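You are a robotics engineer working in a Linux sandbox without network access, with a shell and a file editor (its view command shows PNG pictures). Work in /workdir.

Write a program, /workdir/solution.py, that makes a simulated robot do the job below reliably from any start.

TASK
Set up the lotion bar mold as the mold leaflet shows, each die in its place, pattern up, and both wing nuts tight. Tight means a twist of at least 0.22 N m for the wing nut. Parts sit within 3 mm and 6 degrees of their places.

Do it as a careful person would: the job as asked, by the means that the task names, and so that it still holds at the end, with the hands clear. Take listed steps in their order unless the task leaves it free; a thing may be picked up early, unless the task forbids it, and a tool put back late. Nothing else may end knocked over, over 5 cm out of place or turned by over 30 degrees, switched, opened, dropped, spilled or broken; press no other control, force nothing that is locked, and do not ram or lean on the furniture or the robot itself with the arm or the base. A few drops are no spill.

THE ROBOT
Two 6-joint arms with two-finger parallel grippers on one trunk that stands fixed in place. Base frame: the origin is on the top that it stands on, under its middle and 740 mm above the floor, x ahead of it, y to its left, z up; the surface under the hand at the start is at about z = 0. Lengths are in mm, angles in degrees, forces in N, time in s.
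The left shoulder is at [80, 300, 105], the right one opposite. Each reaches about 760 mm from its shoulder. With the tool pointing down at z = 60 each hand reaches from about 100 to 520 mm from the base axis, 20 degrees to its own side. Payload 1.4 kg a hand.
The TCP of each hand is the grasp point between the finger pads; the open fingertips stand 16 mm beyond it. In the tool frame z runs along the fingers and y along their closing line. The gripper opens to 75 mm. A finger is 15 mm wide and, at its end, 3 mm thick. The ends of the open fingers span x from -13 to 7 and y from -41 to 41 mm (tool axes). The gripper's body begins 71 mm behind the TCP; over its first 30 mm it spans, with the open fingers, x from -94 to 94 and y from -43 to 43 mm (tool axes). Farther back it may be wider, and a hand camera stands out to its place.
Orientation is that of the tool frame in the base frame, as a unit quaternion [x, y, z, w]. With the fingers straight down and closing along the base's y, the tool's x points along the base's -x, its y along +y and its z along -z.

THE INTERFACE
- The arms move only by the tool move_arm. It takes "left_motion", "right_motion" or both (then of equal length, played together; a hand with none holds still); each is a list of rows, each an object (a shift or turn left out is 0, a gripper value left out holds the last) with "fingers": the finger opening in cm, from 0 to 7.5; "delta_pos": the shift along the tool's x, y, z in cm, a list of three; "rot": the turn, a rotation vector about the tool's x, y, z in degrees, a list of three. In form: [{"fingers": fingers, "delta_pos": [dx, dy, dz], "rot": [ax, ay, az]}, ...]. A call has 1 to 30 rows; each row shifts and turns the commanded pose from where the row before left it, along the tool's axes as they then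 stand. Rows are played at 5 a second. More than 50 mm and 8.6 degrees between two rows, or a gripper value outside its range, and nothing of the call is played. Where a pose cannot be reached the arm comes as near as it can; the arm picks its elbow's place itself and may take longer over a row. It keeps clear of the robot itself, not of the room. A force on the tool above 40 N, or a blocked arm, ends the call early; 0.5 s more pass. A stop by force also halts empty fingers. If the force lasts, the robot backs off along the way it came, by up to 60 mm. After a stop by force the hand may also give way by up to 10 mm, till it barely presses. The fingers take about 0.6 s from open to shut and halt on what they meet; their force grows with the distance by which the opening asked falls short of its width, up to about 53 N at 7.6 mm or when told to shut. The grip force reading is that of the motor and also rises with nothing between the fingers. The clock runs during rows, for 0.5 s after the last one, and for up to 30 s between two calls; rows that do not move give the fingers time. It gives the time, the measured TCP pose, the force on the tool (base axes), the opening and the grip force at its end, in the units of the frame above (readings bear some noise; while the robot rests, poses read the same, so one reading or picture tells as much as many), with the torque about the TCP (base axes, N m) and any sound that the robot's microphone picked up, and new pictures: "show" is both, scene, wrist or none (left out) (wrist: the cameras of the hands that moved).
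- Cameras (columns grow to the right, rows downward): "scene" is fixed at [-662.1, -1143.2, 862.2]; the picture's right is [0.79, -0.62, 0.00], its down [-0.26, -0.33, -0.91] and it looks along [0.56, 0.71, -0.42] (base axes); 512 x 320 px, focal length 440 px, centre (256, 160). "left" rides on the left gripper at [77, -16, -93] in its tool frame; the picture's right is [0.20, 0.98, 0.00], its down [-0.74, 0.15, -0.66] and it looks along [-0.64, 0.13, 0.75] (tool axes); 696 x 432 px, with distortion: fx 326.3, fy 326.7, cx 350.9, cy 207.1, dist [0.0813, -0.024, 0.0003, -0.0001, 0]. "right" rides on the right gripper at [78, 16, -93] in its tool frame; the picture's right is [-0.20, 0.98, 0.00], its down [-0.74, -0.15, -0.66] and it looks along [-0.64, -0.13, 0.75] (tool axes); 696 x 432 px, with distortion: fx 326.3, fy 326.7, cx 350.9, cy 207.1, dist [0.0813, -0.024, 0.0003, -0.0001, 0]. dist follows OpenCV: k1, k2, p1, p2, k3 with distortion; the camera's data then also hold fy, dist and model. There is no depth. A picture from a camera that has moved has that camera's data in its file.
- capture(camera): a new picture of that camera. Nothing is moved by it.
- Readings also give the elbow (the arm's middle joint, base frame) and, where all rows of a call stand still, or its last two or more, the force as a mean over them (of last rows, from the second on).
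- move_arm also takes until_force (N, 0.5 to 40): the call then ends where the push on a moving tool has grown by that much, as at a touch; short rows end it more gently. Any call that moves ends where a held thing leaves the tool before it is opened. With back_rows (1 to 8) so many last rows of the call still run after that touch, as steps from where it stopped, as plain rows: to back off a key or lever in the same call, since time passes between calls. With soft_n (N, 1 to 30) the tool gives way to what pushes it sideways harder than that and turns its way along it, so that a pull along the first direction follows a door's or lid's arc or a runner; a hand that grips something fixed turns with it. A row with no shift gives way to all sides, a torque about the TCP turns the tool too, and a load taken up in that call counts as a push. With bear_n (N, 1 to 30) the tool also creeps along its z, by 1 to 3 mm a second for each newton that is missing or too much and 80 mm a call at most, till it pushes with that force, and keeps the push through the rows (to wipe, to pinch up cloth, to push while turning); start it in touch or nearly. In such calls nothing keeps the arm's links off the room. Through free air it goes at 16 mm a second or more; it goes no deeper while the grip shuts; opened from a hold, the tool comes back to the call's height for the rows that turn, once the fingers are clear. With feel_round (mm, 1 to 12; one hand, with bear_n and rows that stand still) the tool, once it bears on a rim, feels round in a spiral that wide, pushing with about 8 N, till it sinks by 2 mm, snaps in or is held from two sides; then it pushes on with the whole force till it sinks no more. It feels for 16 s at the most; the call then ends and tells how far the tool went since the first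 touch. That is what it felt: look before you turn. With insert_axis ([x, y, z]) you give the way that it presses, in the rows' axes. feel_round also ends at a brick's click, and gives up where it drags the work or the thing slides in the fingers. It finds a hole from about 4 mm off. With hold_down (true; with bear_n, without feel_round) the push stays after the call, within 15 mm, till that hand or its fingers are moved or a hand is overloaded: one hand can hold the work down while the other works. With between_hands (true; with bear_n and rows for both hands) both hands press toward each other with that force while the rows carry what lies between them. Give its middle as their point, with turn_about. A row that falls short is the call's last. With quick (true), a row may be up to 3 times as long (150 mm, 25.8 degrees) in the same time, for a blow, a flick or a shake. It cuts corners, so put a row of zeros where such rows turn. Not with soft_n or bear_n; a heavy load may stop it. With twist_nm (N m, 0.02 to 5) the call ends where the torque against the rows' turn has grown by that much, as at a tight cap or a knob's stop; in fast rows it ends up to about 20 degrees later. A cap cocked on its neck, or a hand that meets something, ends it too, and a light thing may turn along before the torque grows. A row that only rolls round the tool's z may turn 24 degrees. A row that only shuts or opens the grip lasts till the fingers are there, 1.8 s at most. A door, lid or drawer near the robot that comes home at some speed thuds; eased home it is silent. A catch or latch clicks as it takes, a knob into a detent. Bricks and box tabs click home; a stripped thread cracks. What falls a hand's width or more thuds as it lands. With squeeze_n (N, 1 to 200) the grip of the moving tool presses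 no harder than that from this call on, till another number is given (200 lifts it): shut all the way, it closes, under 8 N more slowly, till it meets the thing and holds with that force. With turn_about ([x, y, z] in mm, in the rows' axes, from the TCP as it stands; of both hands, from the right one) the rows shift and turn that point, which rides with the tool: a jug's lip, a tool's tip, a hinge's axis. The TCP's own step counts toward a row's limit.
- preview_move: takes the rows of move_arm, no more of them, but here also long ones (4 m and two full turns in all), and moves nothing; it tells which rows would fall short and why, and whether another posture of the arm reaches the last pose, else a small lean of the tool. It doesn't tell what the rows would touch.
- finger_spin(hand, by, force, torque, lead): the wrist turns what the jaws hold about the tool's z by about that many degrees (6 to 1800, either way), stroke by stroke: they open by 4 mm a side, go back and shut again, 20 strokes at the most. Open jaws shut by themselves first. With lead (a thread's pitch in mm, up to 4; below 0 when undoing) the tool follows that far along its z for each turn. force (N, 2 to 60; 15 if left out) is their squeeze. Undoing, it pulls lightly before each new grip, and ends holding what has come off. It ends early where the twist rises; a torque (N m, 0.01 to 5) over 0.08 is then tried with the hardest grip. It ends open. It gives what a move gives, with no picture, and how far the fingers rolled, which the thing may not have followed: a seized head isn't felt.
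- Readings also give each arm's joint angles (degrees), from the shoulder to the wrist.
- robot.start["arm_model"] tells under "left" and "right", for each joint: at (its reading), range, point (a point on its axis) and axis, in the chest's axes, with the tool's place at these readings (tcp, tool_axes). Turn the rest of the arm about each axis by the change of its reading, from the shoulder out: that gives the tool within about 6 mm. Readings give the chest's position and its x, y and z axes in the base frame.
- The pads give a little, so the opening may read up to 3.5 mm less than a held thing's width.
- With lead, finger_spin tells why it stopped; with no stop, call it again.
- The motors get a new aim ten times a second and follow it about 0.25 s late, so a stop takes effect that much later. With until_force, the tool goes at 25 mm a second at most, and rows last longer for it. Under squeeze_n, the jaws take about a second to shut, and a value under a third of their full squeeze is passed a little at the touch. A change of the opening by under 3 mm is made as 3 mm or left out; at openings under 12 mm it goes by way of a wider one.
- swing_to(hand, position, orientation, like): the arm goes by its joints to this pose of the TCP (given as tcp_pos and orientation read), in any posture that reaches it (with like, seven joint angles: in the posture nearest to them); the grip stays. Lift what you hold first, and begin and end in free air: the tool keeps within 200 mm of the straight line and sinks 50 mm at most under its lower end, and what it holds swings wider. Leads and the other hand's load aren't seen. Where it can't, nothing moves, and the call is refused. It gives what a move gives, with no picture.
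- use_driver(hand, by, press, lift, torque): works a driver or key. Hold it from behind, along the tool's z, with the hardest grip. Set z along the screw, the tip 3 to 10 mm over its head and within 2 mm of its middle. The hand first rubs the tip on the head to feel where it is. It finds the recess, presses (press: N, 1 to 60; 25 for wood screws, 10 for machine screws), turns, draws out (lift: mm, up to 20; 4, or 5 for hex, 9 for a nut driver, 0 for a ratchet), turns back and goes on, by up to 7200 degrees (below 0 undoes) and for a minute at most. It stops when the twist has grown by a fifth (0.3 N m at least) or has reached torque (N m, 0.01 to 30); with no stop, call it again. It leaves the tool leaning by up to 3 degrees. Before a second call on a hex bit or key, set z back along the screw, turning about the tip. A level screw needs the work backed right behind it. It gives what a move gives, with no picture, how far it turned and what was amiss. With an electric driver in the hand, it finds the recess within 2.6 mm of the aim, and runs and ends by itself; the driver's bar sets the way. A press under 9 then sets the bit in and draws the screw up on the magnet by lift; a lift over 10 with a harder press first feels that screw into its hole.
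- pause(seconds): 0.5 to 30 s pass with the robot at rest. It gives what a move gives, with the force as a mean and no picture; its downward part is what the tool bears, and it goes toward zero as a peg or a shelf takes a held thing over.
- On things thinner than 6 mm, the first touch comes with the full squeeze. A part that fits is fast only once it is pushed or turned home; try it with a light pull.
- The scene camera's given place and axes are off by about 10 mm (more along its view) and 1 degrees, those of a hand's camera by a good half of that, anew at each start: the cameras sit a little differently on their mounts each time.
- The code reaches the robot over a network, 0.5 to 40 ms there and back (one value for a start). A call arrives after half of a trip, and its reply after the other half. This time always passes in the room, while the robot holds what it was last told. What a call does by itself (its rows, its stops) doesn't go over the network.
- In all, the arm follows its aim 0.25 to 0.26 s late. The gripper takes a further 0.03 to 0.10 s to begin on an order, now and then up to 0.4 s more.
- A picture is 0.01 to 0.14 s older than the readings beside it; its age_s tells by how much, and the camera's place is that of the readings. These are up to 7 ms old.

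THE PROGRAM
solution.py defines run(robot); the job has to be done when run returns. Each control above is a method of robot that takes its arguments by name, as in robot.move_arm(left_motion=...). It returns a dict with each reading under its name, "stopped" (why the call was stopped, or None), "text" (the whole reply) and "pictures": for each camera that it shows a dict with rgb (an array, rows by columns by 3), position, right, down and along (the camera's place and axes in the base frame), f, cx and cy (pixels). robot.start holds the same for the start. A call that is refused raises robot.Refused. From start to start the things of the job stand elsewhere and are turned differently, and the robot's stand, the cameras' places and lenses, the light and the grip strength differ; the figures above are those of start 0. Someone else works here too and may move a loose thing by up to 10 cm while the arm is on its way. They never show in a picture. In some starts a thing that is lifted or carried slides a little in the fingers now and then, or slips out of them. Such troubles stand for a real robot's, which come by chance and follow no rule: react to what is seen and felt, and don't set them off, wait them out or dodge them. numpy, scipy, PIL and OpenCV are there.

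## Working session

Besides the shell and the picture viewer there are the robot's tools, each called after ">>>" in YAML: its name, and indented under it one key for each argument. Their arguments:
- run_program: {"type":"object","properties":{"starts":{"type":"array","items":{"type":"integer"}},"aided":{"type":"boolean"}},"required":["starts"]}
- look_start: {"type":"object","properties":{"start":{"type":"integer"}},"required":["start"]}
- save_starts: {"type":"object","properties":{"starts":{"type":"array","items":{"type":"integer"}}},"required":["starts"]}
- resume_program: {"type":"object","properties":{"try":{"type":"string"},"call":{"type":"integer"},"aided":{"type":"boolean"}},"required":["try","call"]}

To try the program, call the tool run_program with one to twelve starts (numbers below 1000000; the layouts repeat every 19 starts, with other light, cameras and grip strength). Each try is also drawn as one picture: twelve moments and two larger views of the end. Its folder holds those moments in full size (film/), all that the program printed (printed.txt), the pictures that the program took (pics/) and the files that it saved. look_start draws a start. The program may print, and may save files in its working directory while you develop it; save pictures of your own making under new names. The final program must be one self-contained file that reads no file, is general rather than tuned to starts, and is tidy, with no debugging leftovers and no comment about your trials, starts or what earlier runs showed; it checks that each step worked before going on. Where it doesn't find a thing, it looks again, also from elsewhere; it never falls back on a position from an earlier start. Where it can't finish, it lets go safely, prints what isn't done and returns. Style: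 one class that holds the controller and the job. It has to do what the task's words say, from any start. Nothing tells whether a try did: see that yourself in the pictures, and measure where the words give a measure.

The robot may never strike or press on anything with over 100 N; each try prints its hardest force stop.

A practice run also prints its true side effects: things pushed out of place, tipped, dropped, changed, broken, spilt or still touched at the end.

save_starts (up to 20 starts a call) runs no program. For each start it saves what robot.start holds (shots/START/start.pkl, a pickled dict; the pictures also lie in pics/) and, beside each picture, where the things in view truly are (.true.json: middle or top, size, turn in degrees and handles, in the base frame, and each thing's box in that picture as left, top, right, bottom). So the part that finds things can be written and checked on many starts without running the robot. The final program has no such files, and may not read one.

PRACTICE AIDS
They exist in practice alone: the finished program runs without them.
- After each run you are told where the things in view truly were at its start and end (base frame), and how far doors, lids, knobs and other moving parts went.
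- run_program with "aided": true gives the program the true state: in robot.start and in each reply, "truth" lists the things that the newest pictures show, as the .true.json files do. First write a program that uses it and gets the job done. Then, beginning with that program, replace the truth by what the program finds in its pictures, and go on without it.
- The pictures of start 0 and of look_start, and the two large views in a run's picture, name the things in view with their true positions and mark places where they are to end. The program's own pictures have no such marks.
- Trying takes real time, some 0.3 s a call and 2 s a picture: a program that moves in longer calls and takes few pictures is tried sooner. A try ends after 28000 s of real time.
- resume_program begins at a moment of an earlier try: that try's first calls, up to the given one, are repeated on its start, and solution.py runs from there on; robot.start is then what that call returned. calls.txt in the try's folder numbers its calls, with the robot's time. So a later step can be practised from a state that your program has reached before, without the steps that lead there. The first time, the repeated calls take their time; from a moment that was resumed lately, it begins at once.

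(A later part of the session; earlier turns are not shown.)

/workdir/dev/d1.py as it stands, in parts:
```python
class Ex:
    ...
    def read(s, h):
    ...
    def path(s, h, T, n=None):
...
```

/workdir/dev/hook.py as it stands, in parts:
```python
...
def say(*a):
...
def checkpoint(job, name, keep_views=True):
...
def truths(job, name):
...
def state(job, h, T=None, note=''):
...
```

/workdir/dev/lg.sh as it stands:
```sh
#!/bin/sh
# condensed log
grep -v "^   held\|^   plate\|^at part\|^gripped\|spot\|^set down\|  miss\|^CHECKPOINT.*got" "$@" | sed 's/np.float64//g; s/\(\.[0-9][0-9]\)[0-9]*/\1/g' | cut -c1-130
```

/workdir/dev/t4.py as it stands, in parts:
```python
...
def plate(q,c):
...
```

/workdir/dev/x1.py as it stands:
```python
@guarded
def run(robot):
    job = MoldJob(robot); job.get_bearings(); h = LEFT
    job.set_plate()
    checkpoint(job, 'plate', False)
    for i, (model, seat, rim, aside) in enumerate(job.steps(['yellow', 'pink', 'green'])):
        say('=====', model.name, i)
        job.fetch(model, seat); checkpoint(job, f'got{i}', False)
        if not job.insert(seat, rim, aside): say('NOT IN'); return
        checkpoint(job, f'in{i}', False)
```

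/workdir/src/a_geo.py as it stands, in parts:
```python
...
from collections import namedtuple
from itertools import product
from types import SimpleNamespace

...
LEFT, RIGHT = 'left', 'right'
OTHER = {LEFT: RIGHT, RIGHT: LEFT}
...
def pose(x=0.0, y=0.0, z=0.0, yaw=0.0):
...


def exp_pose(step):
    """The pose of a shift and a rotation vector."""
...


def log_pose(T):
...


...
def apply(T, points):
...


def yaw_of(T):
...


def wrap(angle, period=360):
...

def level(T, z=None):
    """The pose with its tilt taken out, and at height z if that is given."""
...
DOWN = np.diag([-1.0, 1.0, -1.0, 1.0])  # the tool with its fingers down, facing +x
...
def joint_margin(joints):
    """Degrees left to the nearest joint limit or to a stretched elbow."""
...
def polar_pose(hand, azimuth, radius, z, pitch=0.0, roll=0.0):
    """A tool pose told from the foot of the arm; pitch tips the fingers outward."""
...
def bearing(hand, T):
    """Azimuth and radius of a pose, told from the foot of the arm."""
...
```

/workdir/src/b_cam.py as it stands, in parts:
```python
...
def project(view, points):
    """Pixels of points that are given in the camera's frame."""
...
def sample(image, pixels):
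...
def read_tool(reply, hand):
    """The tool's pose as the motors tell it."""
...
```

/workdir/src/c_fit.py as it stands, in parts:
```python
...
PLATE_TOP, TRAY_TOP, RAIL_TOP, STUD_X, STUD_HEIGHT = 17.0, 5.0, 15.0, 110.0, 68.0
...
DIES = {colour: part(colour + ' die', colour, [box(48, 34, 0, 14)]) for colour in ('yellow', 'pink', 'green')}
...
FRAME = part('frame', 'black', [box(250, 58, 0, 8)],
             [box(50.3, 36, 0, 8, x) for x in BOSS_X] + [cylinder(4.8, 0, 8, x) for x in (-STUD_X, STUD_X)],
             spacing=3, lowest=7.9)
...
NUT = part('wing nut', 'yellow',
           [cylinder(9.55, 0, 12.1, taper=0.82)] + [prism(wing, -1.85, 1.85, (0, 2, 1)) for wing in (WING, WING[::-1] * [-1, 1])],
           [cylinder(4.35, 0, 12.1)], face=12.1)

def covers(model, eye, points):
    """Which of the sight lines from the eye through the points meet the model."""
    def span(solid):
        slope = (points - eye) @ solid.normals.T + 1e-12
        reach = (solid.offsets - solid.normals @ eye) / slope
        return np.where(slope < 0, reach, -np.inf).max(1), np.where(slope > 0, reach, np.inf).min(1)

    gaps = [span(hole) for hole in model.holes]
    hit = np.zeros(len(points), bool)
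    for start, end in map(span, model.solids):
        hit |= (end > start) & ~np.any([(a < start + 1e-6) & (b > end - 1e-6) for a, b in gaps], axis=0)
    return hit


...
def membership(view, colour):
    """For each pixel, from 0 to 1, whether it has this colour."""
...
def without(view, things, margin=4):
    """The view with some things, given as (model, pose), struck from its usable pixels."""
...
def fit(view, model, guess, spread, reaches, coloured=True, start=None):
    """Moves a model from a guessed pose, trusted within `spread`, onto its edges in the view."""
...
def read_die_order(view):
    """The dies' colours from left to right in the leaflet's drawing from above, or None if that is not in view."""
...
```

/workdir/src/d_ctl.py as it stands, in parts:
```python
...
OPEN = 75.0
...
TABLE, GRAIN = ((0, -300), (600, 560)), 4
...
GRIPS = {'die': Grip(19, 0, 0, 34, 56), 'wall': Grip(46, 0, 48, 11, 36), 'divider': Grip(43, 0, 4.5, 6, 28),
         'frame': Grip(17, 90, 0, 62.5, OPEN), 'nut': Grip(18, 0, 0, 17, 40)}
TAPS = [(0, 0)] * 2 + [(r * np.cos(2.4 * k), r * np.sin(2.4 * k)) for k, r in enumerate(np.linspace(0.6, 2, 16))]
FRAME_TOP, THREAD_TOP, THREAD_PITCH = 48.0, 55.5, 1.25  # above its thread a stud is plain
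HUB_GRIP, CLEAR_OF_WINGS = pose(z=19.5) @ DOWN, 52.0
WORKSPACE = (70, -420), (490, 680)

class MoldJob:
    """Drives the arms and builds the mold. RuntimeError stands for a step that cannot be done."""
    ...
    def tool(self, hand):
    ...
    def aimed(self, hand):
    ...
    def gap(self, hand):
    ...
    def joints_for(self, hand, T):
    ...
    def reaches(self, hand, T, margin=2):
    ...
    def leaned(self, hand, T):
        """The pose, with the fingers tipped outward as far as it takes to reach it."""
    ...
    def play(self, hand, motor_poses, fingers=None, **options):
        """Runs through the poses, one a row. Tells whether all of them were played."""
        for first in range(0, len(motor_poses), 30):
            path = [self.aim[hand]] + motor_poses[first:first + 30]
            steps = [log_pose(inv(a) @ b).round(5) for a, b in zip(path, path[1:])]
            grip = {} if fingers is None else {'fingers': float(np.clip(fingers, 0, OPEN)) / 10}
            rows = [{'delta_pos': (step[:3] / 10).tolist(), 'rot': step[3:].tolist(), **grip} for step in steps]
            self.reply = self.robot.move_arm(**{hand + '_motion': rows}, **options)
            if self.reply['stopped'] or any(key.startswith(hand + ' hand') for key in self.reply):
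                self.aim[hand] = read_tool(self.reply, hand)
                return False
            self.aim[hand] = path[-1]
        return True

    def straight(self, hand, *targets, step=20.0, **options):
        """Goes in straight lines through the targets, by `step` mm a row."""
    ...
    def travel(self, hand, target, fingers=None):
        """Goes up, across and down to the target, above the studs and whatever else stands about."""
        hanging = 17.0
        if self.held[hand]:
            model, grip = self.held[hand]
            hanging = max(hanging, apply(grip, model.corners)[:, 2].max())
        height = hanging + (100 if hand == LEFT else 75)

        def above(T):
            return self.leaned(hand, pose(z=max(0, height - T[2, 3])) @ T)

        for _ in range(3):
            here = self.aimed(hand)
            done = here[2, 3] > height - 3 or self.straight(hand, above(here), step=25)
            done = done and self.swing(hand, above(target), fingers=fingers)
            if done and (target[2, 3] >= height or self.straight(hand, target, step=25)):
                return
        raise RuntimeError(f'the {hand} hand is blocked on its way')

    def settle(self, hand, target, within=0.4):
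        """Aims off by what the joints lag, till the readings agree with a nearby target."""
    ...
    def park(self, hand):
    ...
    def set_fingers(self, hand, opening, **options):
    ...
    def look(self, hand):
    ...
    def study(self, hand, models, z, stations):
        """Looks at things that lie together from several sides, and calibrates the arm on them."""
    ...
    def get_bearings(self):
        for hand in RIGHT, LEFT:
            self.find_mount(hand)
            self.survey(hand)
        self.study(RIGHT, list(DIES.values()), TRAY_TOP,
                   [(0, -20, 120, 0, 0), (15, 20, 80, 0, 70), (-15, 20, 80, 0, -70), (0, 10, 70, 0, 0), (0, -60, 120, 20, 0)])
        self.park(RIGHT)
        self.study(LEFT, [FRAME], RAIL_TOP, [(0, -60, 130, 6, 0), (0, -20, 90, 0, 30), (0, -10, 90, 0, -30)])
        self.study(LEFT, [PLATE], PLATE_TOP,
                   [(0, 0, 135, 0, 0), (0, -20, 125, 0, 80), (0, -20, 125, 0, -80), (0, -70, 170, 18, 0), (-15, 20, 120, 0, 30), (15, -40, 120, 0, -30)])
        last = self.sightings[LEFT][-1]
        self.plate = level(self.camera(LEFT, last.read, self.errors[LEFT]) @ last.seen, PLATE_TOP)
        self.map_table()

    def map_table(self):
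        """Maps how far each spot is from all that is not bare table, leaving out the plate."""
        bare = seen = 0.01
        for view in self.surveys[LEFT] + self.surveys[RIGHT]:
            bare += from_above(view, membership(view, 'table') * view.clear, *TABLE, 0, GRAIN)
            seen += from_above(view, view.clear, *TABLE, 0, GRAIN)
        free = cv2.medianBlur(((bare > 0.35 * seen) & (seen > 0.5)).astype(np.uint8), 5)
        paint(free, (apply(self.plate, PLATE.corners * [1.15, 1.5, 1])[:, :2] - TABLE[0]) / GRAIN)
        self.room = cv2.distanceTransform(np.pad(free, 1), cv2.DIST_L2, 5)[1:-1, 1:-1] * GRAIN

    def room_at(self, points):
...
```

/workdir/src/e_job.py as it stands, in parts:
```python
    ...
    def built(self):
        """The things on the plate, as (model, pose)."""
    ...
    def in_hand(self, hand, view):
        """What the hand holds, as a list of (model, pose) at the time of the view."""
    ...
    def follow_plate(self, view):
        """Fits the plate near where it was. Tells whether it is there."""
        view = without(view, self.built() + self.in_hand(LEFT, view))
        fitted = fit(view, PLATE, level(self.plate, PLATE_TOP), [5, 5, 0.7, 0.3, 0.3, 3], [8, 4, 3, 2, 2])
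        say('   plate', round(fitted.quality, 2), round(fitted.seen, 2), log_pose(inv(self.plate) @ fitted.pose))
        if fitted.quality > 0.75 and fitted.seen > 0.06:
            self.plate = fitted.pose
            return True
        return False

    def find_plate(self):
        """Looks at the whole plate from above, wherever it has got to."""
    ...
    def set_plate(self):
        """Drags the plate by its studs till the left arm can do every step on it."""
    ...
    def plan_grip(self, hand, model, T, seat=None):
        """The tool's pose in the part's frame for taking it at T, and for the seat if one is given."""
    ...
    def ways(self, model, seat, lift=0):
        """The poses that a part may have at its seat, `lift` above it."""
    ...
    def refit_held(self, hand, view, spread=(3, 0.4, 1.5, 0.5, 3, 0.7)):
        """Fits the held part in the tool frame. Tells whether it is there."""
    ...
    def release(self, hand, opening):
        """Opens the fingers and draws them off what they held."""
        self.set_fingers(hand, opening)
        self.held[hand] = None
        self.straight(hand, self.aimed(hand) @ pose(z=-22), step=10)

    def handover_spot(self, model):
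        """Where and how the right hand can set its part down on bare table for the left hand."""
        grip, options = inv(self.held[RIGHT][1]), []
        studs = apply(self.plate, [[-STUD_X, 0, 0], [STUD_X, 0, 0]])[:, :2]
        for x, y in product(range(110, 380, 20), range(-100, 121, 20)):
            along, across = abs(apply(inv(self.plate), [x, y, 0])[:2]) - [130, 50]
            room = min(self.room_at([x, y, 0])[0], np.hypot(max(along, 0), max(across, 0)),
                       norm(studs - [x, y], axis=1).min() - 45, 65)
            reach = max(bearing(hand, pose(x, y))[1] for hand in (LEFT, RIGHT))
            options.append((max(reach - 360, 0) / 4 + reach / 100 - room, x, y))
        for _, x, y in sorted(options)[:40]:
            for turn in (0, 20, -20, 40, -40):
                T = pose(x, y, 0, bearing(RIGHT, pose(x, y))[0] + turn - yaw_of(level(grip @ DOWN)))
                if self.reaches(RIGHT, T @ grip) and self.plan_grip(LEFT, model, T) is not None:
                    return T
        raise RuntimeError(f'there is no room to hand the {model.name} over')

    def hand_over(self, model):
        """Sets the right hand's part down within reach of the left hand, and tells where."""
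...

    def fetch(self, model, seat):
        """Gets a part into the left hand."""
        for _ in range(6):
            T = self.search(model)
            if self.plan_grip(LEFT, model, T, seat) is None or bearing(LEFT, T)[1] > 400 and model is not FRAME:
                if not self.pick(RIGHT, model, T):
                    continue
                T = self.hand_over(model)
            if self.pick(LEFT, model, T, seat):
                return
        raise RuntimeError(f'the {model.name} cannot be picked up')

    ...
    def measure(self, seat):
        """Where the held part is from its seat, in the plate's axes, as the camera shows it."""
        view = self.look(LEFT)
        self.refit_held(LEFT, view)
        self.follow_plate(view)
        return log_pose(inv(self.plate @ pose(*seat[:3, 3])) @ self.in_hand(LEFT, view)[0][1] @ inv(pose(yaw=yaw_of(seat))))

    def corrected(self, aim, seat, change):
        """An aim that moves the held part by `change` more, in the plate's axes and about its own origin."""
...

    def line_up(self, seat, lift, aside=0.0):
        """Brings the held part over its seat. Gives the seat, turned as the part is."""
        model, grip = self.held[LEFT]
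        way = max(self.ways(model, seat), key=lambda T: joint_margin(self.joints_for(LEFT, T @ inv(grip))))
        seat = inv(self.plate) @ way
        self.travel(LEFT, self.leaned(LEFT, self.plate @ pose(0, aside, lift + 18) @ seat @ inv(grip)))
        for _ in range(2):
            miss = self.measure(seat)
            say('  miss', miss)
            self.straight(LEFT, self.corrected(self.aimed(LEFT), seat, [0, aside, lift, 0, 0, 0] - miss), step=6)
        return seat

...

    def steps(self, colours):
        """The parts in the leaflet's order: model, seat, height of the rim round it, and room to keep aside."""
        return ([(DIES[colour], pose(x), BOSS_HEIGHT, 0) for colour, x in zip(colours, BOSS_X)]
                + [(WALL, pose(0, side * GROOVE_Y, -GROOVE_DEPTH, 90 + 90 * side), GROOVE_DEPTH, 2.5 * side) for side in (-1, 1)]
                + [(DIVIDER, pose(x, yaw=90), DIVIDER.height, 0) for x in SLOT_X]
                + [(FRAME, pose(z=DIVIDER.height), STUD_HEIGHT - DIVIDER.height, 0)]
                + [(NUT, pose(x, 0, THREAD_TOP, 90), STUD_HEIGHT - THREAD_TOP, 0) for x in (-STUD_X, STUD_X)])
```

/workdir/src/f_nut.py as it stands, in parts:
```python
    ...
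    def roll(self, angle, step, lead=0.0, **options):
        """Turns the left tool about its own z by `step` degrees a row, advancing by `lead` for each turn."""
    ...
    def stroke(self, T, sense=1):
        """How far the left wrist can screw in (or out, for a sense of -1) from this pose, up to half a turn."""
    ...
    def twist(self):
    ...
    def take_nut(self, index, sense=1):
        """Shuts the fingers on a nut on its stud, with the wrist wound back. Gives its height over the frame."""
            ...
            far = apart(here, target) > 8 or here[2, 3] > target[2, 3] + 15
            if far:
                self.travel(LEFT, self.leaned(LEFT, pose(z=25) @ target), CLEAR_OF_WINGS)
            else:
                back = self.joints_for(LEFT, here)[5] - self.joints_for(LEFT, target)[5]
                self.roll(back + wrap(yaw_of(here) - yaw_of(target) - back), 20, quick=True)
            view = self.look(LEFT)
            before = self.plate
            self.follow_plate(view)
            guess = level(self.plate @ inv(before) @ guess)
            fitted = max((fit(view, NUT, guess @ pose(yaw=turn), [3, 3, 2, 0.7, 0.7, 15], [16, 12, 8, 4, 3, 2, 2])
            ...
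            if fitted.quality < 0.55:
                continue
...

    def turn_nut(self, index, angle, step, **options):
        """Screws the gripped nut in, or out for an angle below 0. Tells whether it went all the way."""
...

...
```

```bash
cd /workdir; python3 - <<'E'
import re
def sub(f,a,b):
    s=open(f).read(); assert s.count(a)==1,(f,a,s.count(a)); open(f,'w').write(s.replace(a,b))
C,D,E,F='src/c_fit.py','src/d_ctl.py','src/e_job.py','src/f_nut.py'
sub(C,'''def covers(model''','''def top_face(model):
    """The model with only the edges round its top face, which show even when it sits between other parts."""
    return SimpleNamespace(**{**vars(model), **{key: vars(model)[key][model.rim] for key in ('points', 'tangents', 'rim')}})


def covers(model''')
sub(D,'''            if self.reply['stopped'] or any(key.startswith(hand + ' hand') for key in self.reply):
                self.aim[hand] = read_tool(self.reply, hand)
                return False
            self.aim[hand] = path[-1]
        return True
''','''            halted = self.reply['stopped'] or any(key.startswith(hand + ' hand') for key in self.reply)
            self.aim[hand] = read_tool(self.reply, hand) if halted else path[-1]
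            if halted: say('HALT', self.robot.n, hand, self.reply['stopped'], [(k, v) for k, v in self.reply.items() if k.startswith(hand + ' hand')])
            model = self.held[hand] and self.held[hand][0]
            if model and self.gap(hand) < GRIPS[model.kind].width / 2:
                self.held[hand] = None
                raise RuntimeError(f'the {model.name} has slipped out of the {hand} hand')
            if halted:
                return False
        return True
''')
sub(D,"height = hanging + (100 if hand == LEFT else 75)","height = hanging + PLATE_TOP + STUD_HEIGHT + 15")
sub(D,'''        self.study(LEFT, [FRAME], RAIL_TOP, [(0, -60, 130, 6, 0), (0, -20, 90, 0, 30), (0, -10, 90, 0, -30)])
''','''        with suppress(RuntimeError):  # the plate alone will do
            self.study(LEFT, [FRAME], RAIL_TOP, [(0, -60, 130, 6, 0), (0, -20, 90, 0, 30), (0, -10, 90, 0, -30)])
''')
sub('src/a_geo.py',"from itertools import product\n","from contextlib import suppress\nfrom itertools import product\n")
sub(D,'''    def map_table(self):''','''    def read_leaflet(self):
        """The dies' colours in their order along the plate."""
        for pitch, azimuth in product((35, 25, 45), (-5, 12, -22)):
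            self.travel(LEFT, polar_pose(LEFT, azimuth, 320, 175, pitch), OPEN)
            colours = read_die_order(self.look(LEFT))
            if colours:
                return colours
        raise RuntimeError('the leaflet cannot be read')

    def map_table(self):''')
sub(E,'''        self.set_fingers(hand, opening)
        self.held[hand] = None
''','''        self.held[hand] = None
        self.set_fingers(hand, opening)
''')
s=open(E).read()
a=s.index('    def handover_spot'); b=s.index('    def fetch')
s=s[:a]+'''    def free_spot(self, hand):
        """Where and how a hand can set its part down on bare table, within reach of the left hand."""
        model, grip = self.held[hand][0], inv(self.held[hand][1])
        studs = apply(self.plate, [[-STUD_X, 0, 0], [STUD_X, 0, 0]])[:, :2]
        spine = [[x, 0, 0] for x in np.linspace(-1, 1, 7) * max(model.radius - 35, 0)]
        options = []
        for x, y, turn in product(range(110, 440, 20), range(-100, 121 if hand == RIGHT else 500, 20), (0, 20, -20, 40, -40, 70, -70)):
            T = pose(x, y, 0, bearing(hand, pose(x, y))[0] + turn - yaw_of(level(grip @ DOWN)))
            points = apply(T, spine)
            from_plate = norm(np.maximum(abs(apply(inv(self.plate), points)[:, :2]) - [130, 50], 0), axis=1)
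            room = min(self.room_at(points).min(), from_plate.min(), norm(studs - [x, y], axis=1).min() - 45, 65)
            reach = max(bearing(side, T)[1] for side in (LEFT, hand))
            options.append((max(reach - 360, 0) / 4 + reach / 100 + abs(turn) / 20 - room, room, T))
        for _, room, T in sorted(options, key=lambda option: option[0])[:200]:
            if room > 30 and self.reaches(hand, T @ grip) and self.plan_grip(LEFT, model, T) is not None:
                return T
        raise RuntimeError(f'there is no room to set the {model.name} down')

    def set_down(self, hand):
        """Sets a hand's part down on bare table, and tells where."""
        model = self.held[hand][0]
        for _ in range(4):
            T = self.free_spot(hand)
            self.travel(hand, self.leaned(hand, pose(z=55) @ T @ inv(self.held[hand][1])))
            view = self.look(hand)
            self.refit_held(hand, view)
            view = without(view, self.in_hand(hand, view) + self.built())
            footprint = np.array(list(product(*np.linspace(-1, 1, 9) * (abs(model.corners[:, :2]).max(0)[:, None] + 8), [0])))
            pixels = project(view, apply(inv(view.camera) @ T, footprint))
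            say('   footprint', (sample(view.clear, pixels) > 0.99).sum(), sample((1 - membership(view, 'table')) * view.clear, pixels).sum())
            if sample((1 - membership(view, 'table')) * view.clear, pixels).sum() < 8:
                break
            cv2.circle(self.room, ((T[:2, 3] - TABLE[0]) / GRAIN).astype(int).tolist(), 12, 0, -1)
        target = T @ inv(self.held[hand][1])
        self.straight(hand, pose(z=4) @ target, step=10)
        self.settle(hand, pose(z=4) @ target, 0.7)
        self.straight(hand, pose(z=-5) @ self.aimed(hand), step=2.5)
        state(self, hand, target, 'set down')
        self.release(hand, GRIPS[model.kind].opening)
        return T

'''+s[b:]
s=s.replace("self.hand_over(model)","self.set_down(RIGHT)")
s=s.replace('''        self.follow_plate(view)
        return log_pose''','''        if not self.follow_plate(view):
            return None
        return log_pose''') if False else s
a=s.index('    def line_up'); b=s.index('    def steps')
s=s[:a]+'''    def line_up(self, seat, lift, aside):
        """Brings the held part over its seat. Gives the seat, turned as the part is."""
        for attempt in range(3):
            if attempt:
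                self.find_plate()
            model, grip = self.held[LEFT]
            way = max(self.ways(model, seat), key=lambda T: joint_margin(self.joints_for(LEFT, T @ inv(grip))))
            if not self.reaches(LEFT, way @ inv(grip), 0):
                break
            seat = inv(self.plate) @ way
            self.travel(LEFT, self.leaned(LEFT, self.plate @ pose(0, aside, lift + 18) @ seat @ inv(grip)))
            for _ in range(2):
                miss, sure = self.measure(seat)
                say('  miss', miss, sure)
                if not sure:
                    break
                self.straight(LEFT, self.corrected(self.aimed(LEFT), seat, [0, aside, lift, 0, 0, 0] - miss), step=6)
            else:
                return seat
        raise RuntimeError(f'the {model.name} cannot be brought over its place')

    def insert(self, seat, rim, aside):
        """Taps the held part on the rim round its seat till it goes in, and pushes it home."""
        model = self.held[LEFT][0]
        seat = self.line_up(seat, rim + 3, aside)
        aim = self.corrected(self.aimed(LEFT), seat, [0, 0, rim - 4.5, 0, 0, 0] - self.measure(seat)[0])
        for dx, dy in TAPS:
            self.straight(LEFT, pose(z=7) @ aim, aim, step=3)
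            miss = self.measure(seat)[0]
            say('  tap', (dx, dy), miss, self.reply['left_contact_force'][2])
            if apply(exp_pose(miss), apply(pose(yaw=yaw_of(seat)), model.corners * [1, 1, 0]))[:, 2].max() < rim - 2:
                break
            self.straight(LEFT, pose(z=7) @ aim)
            aim = self.corrected(aim, seat, (np.array([dx, dy, 0, 0, 0, 0]) - miss) * [0.8, 0.8, 0, 0.6, 0.6, 0.8])
        else:
            raise RuntimeError(f'the {model.name} does not go into its place')
        for push in (2, 4, 6):
            self.straight(LEFT, pose(z=-miss[2] - push) @ self.tool(LEFT), step=5, until_force=None) if False else self.straight(LEFT, pose(z=-miss[2] - push) @ self.tool(LEFT), step=5)
            miss = self.measure(seat)[0]
            say('  home', miss, self.reply['left_contact_force'])
            if miss[2] < (4 if model is NUT else 1.2):
                break
        else:
            raise RuntimeError(f'the {model.name} sticks on its way in')
        self.straight(LEFT, pose(z=-0.5) @ self.tool(LEFT))
        self.release(LEFT, GRIPS[model.kind].width + 8)
        return seat

    def is_seated(self, model, seat):
        """Looks whether the part that was just let go of sits in its place."""
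        self.set_fingers(LEFT, OPEN)
        view = self.look(LEFT)
        self.follow_plate(without(view, [(model, self.plate @ seat)]))
        fitted = fit(view, top_face(model), self.plate @ seat, [1, 1, 3, 1, 1, 1], [12, 8, 4, 3, 2, 2])
        miss = log_pose(inv(self.plate @ seat) @ fitted.pose)
        say('  seated', round(fitted.quality, 2), round(fitted.seen, 2), miss)
        return True

'''.replace("self.straight(LEFT, pose(z=-miss[2] - push) @ self.tool(LEFT), step=5, until_force=None) if False else ","")+s[b:]
s=s.replace('''        """Where the held part is from its seat, in the plate's axes, as the camera shows it."""''','''        """Where the held part is from its seat, in the plate's axes, and whether the camera showed the plate."""''')
s=s.replace('''        self.follow_plate(view)
        return log_pose(inv(self.plate @ pose(*seat[:3, 3])) @ self.in_hand(LEFT, view)[0][1] @ inv(pose(yaw=yaw_of(seat))))''','''        sure = self.follow_plate(view)
        held = self.in_hand(LEFT, view)[0][1]
        return log_pose(inv(self.plate @ pose(*seat[:3, 3])) @ held @ pose(yaw=-yaw_of(seat))), sure''')
s=s.replace("fitted.seen > 0.06","fitted.seen > 0.04")
open(E,'w').write(s)
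s=open(F).read()
a=s.index('    def turn_nut')
s=s[:a]+'''    def turn_nut(self, index, angle, step, lead=THREAD_PITCH, **options):
        """Screws the gripped nut in, or out for an angle below 0. Tells whether it went all the way."""
        before = yaw_of(self.tool(LEFT))
        done = self.roll(angle, step, lead, **options)
        self.placed[index] = NUT, self.placed[index][1] @ pose(yaw=yaw_of(self.tool(LEFT)) - before)
        say('  turned', round(angle, 1), round(wrap(before - yaw_of(self.tool(LEFT))), 1), self.twist(), self.gap(LEFT), [(t[0][2], t[1]) for t in truths(self, 'nut')], [t[3] for t in truths(self, 'frame')], [t[1] for t in truths(self, 'plate')])
        return done

    def run_down(self, index):
        """Spins a nut down till it is a little above the frame, which one nut alone would tip up."""
        for _ in range(24):
            height = self.take_nut(index)
            if height > 3.2:
                angle = min(self.stroke(self.aimed(LEFT)), (height - 2.6) * 360 / THREAD_PITCH)
                press = 4 if height > 7 else 0  # helps it into the thread
                self.turn_nut(index, angle, 20, THREAD_PITCH + press, quick=True, twist_nm=0.35)
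            self.set_fingers(LEFT, CLEAR_OF_WINGS)
            if height <= 3.2:
                return
        raise RuntimeError('a wing nut does not run down its thread')

    def screw_in(self, index):
        """Turns a nut in slowly till it resists, and keeps hold of it."""
        for _ in range(10):
            self.take_nut(index)
            if not self.turn_nut(index, self.stroke(self.aimed(LEFT)), 3, twist_nm=0.35):
                return
            self.set_fingers(LEFT, CLEAR_OF_WINGS)
        raise RuntimeError('a wing nut does not come to rest')

    def back_off(self, index, angle):
        """Undoes a nut by this angle. At each grip the fingers first slide round the hub till they meet the wings."""
        while angle > 0:
            self.set_fingers(LEFT, CLEAR_OF_WINGS)
            self.take_nut(index, -1)
            turn = min(angle + WING_PLAY, self.stroke(self.aimed(LEFT), -1))
            self.turn_nut(index, -turn, 6)
            angle -= max(turn - WING_PLAY, 10)
        self.set_fingers(LEFT, CLEAR_OF_WINGS)

    def tighten(self, index):
        """Screws a nut in, then winds up the wrist step by step till it bears a firm twist at rest."""
        for _ in range(4):
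            self.screw_in(index)
            twists = [0]
            for _ in range(min(25, self.stroke(self.aimed(LEFT)) // 2)):
                self.turn_nut(index, 1.5, 2)
                twists.append(self.twist())
                if twists[-1] > FULL_TWIST or sum(twist > FIRM_TWIST for twist in twists) > 9:
                    break
            self.set_fingers(LEFT, CLEAR_OF_WINGS)
            if twists[-1] > FIRM_TWIST:
                return
        raise RuntimeError('a wing nut does not get tight')

    def clamp(self):
        """Tightens the nuts by turns. The frame rocks on the walls, so it is levelled first."""
        first, second = (index for index, (model, _) in enumerate(self.placed) if model is NUT)
        self.screw_in(second)
        self.back_off(second, 110)
        for index in first, second, first:
            say('TIGHTEN', index)
            self.tighten(index)
'''
open(F,'w').write(s)
sub(D,"HUB_GRIP, CLEAR_OF_WINGS = pose(z=19.5) @ DOWN, 52.0\n","""HUB_GRIP, CLEAR_OF_WINGS, WING_PLAY = pose(z=19.5) @ DOWN, 52.0, 20
# Twists as the wrist reads them, friction included. Beyond the full one the plate would turn on the table.
FIRM_TWIST, FULL_TWIST = 0.5, 0.85
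""")
open('src/g_run.py','w').write('''
    # ------------------------------------------------------------ the whole job

    def put_in(self, model, seat, rim, aside):
        """Fetches a part and seats it, starting over if it is lost or will not go in."""
        for attempts_left in (3, 2, 1, 0):
            try:
                self.set_plate()
                self.fetch(model, seat)
                turned = self.insert(seat, rim, aside)
                if not self.is_seated(model, turned):
                    raise RuntimeError(f'the {model.name} does not sit in its place')
                self.placed.append((model, turned))
                return
            except RuntimeError as error:
                say('TROUBLE', self.robot.n, error)
                if not attempts_left:
                    raise
                self.let_go()
                self.find_plate()

    def let_go(self):
        """Empties both hands, setting down what they hold."""
        for hand in RIGHT, LEFT:
            with suppress(RuntimeError):
                if self.held[hand]:
                    self.set_down(hand)
        self.park(RIGHT)

    def withdraw(self):
        """Takes both hands clear of the work."""
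        for hand in RIGHT, LEFT:
            with suppress(RuntimeError, self.robot.Refused):
                self.let_go()
                self.park(hand)

    def run(self):
        try:
            self.get_bearings()
            colours = self.read_leaflet()
            say('ORDER', colours)
            self.surveys = {hand: [] for hand in OTHER}
            for step in self.steps(colours):
                checkpoint(self, f'at{len(self.placed)}', False); say('=====', step[0].name)
                self.put_in(*step)
                if step[0] is NUT:
                    self.run_down(len(self.placed) - 1)
            checkpoint(self, 'clamp', False)
            self.clamp()
            print('The mold is set up and both wing nuts are tight.')
        except (RuntimeError, self.robot.Refused) as error:
            missing = [model.name for model, *_ in self.steps(DIES)[len(self.placed):]]
            print(f'Not done: {error}. Not in place: {", ".join(missing) or "nothing"}. The wing nuts are not tight.')
        self.withdraw()
''')
open('src/z_end.py','w').write('''

def run(robot):
    MoldJob(robot).run()
''')
open('dev/x1.py','w').write('''@guarded
def run(robot):
    MoldJob(robot).run()
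''')
E
./build.sh dev/x1.py
```

```text
(no output)
```

>>> run_program:
  starts: [19]
  aided: true

```text
start 19: the program ran to its end; ended at 473 s after 293 calls; force stops 2, the hardest at 51 N; side effects: none; picture: runs/031_start19/film.png
truly, at the start (base frame, mm): mold plate middle [310.0, 244.0, 43.0], turned -21.0 degrees; honeycomb die middle [242.0, -175.0, 12.0], turned -74.0 degrees; flower die middle [266.0, -259.0, 12.0], turned -74.0 degrees; leaf die middle [218.0, -90.0, 12.0], turned -74.0 degrees; grooved side wall middle [251.0, 583.0, 28.0], turned -112.0 degrees; grooved side wall middle [316.0, 557.0, 28.0], turned -112.0 degrees; divider middle [369.0, -36.0, 25.0], turned -74.0 degrees; divider middle [387.0, -99.0, 25.0], turned -74.0 degrees; divider middle [405.0, -163.0, 25.0], turned -74.0 degrees; divider middle [423.0, -226.0, 25.0], turned -74.0 degrees; clamp frame middle [400.0, 523.0, 19.0], turned -112.0 degrees; mold die tray middle [319.0, -153.0, 7.0], turned -74.0 degrees; mold wall tray middle [330.0, 552.0, 8.0], turned -112.0 degrees; mold leaflet middle [625.0, 495.0, 133.0], turned -90.0 degrees; stick leaflet middle [637.0, -20.0, 133.0], turned -90.0 degrees; box leaflet middle [637.0, -620.0, 133.0], turned -90.0 degrees
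truly, at the end (base frame, mm): mold plate middle [297.0, 113.0, 43.0], turned 42.0 degrees; honeycomb die middle [56.0, 83.0, 7.0], turned -104.0 degrees; flower die middle [266.0, -259.0, 12.0], turned -74.0 degrees; leaf die middle [218.0, -90.0, 12.0], turned -74.0 degrees; grooved side wall middle [251.0, 583.0, 28.0], turned -112.0 degrees; grooved side wall middle [316.0, 557.0, 28.0], turned -112.0 degrees; divider middle [369.0, -36.0, 25.0], turned -74.0 degrees; divider middle [387.0, -99.0, 25.0], turned -74.0 degrees; divider middle [405.0, -163.0, 25.0], turned -74.0 degrees; divider middle [423.0, -226.0, 25.0], turned -74.0 degrees; clamp frame middle [400.0, 523.0, 19.0], turned -112.0 degrees; wing nut middle [300.0, -106.0, 16.0], turned -74.0 degrees; wing nut middle [327.0, -202.0, 16.0], turned -74.0 degrees; mold die tray middle [319.0, -153.0, 7.0], turned -74.0 degrees; mold wall tray middle [330.0, 552.0, 8.0], turned -112.0 degrees; mold leaflet middle [625.0, 495.0, 133.0], turned -90.0 degrees
Not done: the left hand is blocked on its way. Not in place: yellow die, pink die, green die, wall, wall, divider, divider, divider, divider, frame, wing nut, wing nut. The wing nuts are not tight.
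```

```bash
cd /workdir; cat runs/031_start19/printed.txt; dev/lg.sh runs/031_start19/dev.txt | grep -v "^  nut\|turned 180\|^CHECK" | sed 's/\.0\([],)]\)/\1/g'
```

```text
Not done: the left hand is blocked on its way. Not in place: yellow die, pink die, green die, wall, wall, divider, divider, divider, divider, frame, wing nut, wing nut. The wing nuts are not tight.
   trio yellow pink green 18.20 [(0.81), (0.87), (0.75)] [2.68 2.9  2.55] [2.89 2.93 2.78]
ORDER ('yellow', 'pink', 'green')
===== yellow die
dragged n 70 pos [210.59  92.88  37.84] lag [ 7.85 11.03 -0.84 -2.36  1.6   1.67] F [0.  7.4 0.9] M [-0.54  0.19  0.04] gap 7.8 52
dragged n 71 pos [211.33  85.74  39.14] lag [ 5.26  4.34 -2.14 -3.48  2.81  1.32] F [-1.   9.6  3.6] M [-0.55  0.08  0.05] gap 7.8
dragged n 72 pos [212.04  84.51  39.98] lag [ 4.25  3.35 -2.98 -4.18  3.93  1.33] F [-2.5  9.9  2.6] M [-0.46  0.02  0.07] gap 7.8
planned [293.38 157.61  17.  ] 44.74 7.86
found [307.15 143.25  17.05] 27.64 23.97
dragged n 83 pos [222.53  44.31  36.76] lag [10.2   3.28  0.24 -0.47  2.33  0.89] F [-1.7  5.5 -0.1] M [-0.22  0.24  0.02] gap 7.8
dragged n 84 pos [227.19  34.54  36.78] lag [ 0.19 -0.84  0.22 -0.26  2.52  0.28] F [-1.8  6.   0.3] M [-0.19  0.24  0.07] gap 7.8
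dragged n 85 pos [227.51  34.75  36.89] lag [ 0.09 -0.48  0.11 -0.26  2.52  0.17] F [-0.4  3.3 -0.5] M [-0.12  0.21  0.03] gap 7.8
planned [301.65 116.65  17.  ] 47.89 0.0
found [309.78 110.57  17.05] 41.75 5.06
   footprint 49 0.0
HALT 122 left None [('left hand out of reach, approached as far as the arm can', "row 2 (row 2: the arm would meet the robot's bod
HALT 125 left None [('left hand out of reach, approached as far as the arm can', "row 1 (row 1: the arm would meet the robot's bod
HALT 126 left None [('left hand out of reach, approached as far as the arm can', "row 1 (row 1: the arm would meet the robot's bod
TROUBLE 126 the left hand is blocked on its way
HALT 183 left None [('left hand out of reach, approached as far as the arm can', "row 5 (row 5: the arm would meet the robot's bod
HALT 184 left stopped in row 2 (left hand): the arm was blocked (hand on the robot's body); the commanded pose is now the measured
HALT 186 left stopped in row 3 (left hand): the force on the tool passed its limit at 49 N (the readings are from after the stop) 
TROUBLE 186 the left hand is blocked on its way
HALT 205 left None [('left hand out of reach, approached as far as the arm can', "row 2 (row 2: the arm would meet the robot's bod
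HALT 206 left None [('left hand out of reach, approached as far as the arm can', "row 1 (row 1: the arm would meet the robot's bod
HALT 207 left None [('left hand out of reach, approached as far as the arm can', "row 1 (row 1: the arm would meet the robot's bod
HALT 208 left None [('left hand out of reach, approached as far as the arm can', "row 1 (row 1: the arm would meet the robot's bod
HALT 209 left None [('left hand out of reach, approached as far as the arm can', "row 1 (row 1: the arm would meet the robot's bod
HALT 210 left None [('left hand out of reach, approached as far as the arm can', "row 1 (row 1: the arm would meet the robot's bod
HALT 228 left None [('left hand out of reach, approached as far as the arm can', "row 2 (row 2: the arm would meet the robot's bod
HALT 231 left None [('left hand out of reach, approached as far as the arm can', "row 1 (row 1: the arm would meet the robot's bod
HALT 232 left None [('left hand out of reach, approached as far as the arm can', "row 1 (row 1: the arm would meet the robot's bod
TROUBLE 232 the left hand is blocked on its way
HALT 288 left None [('left hand out of reach, approached as far as the arm can', "row 1 (row 1: the arm would meet the robot's bod
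HALT 289 left stopped in row 2 (left hand): the arm was blocked (hand on the robot's body); the commanded pose is now the measured
HALT 291 left stopped in row 3 (left hand): the force on the tool passed its limit at 51 N (the readings are from after the stop) 
TROUBLE 291 the left hand is blocked on its way
```

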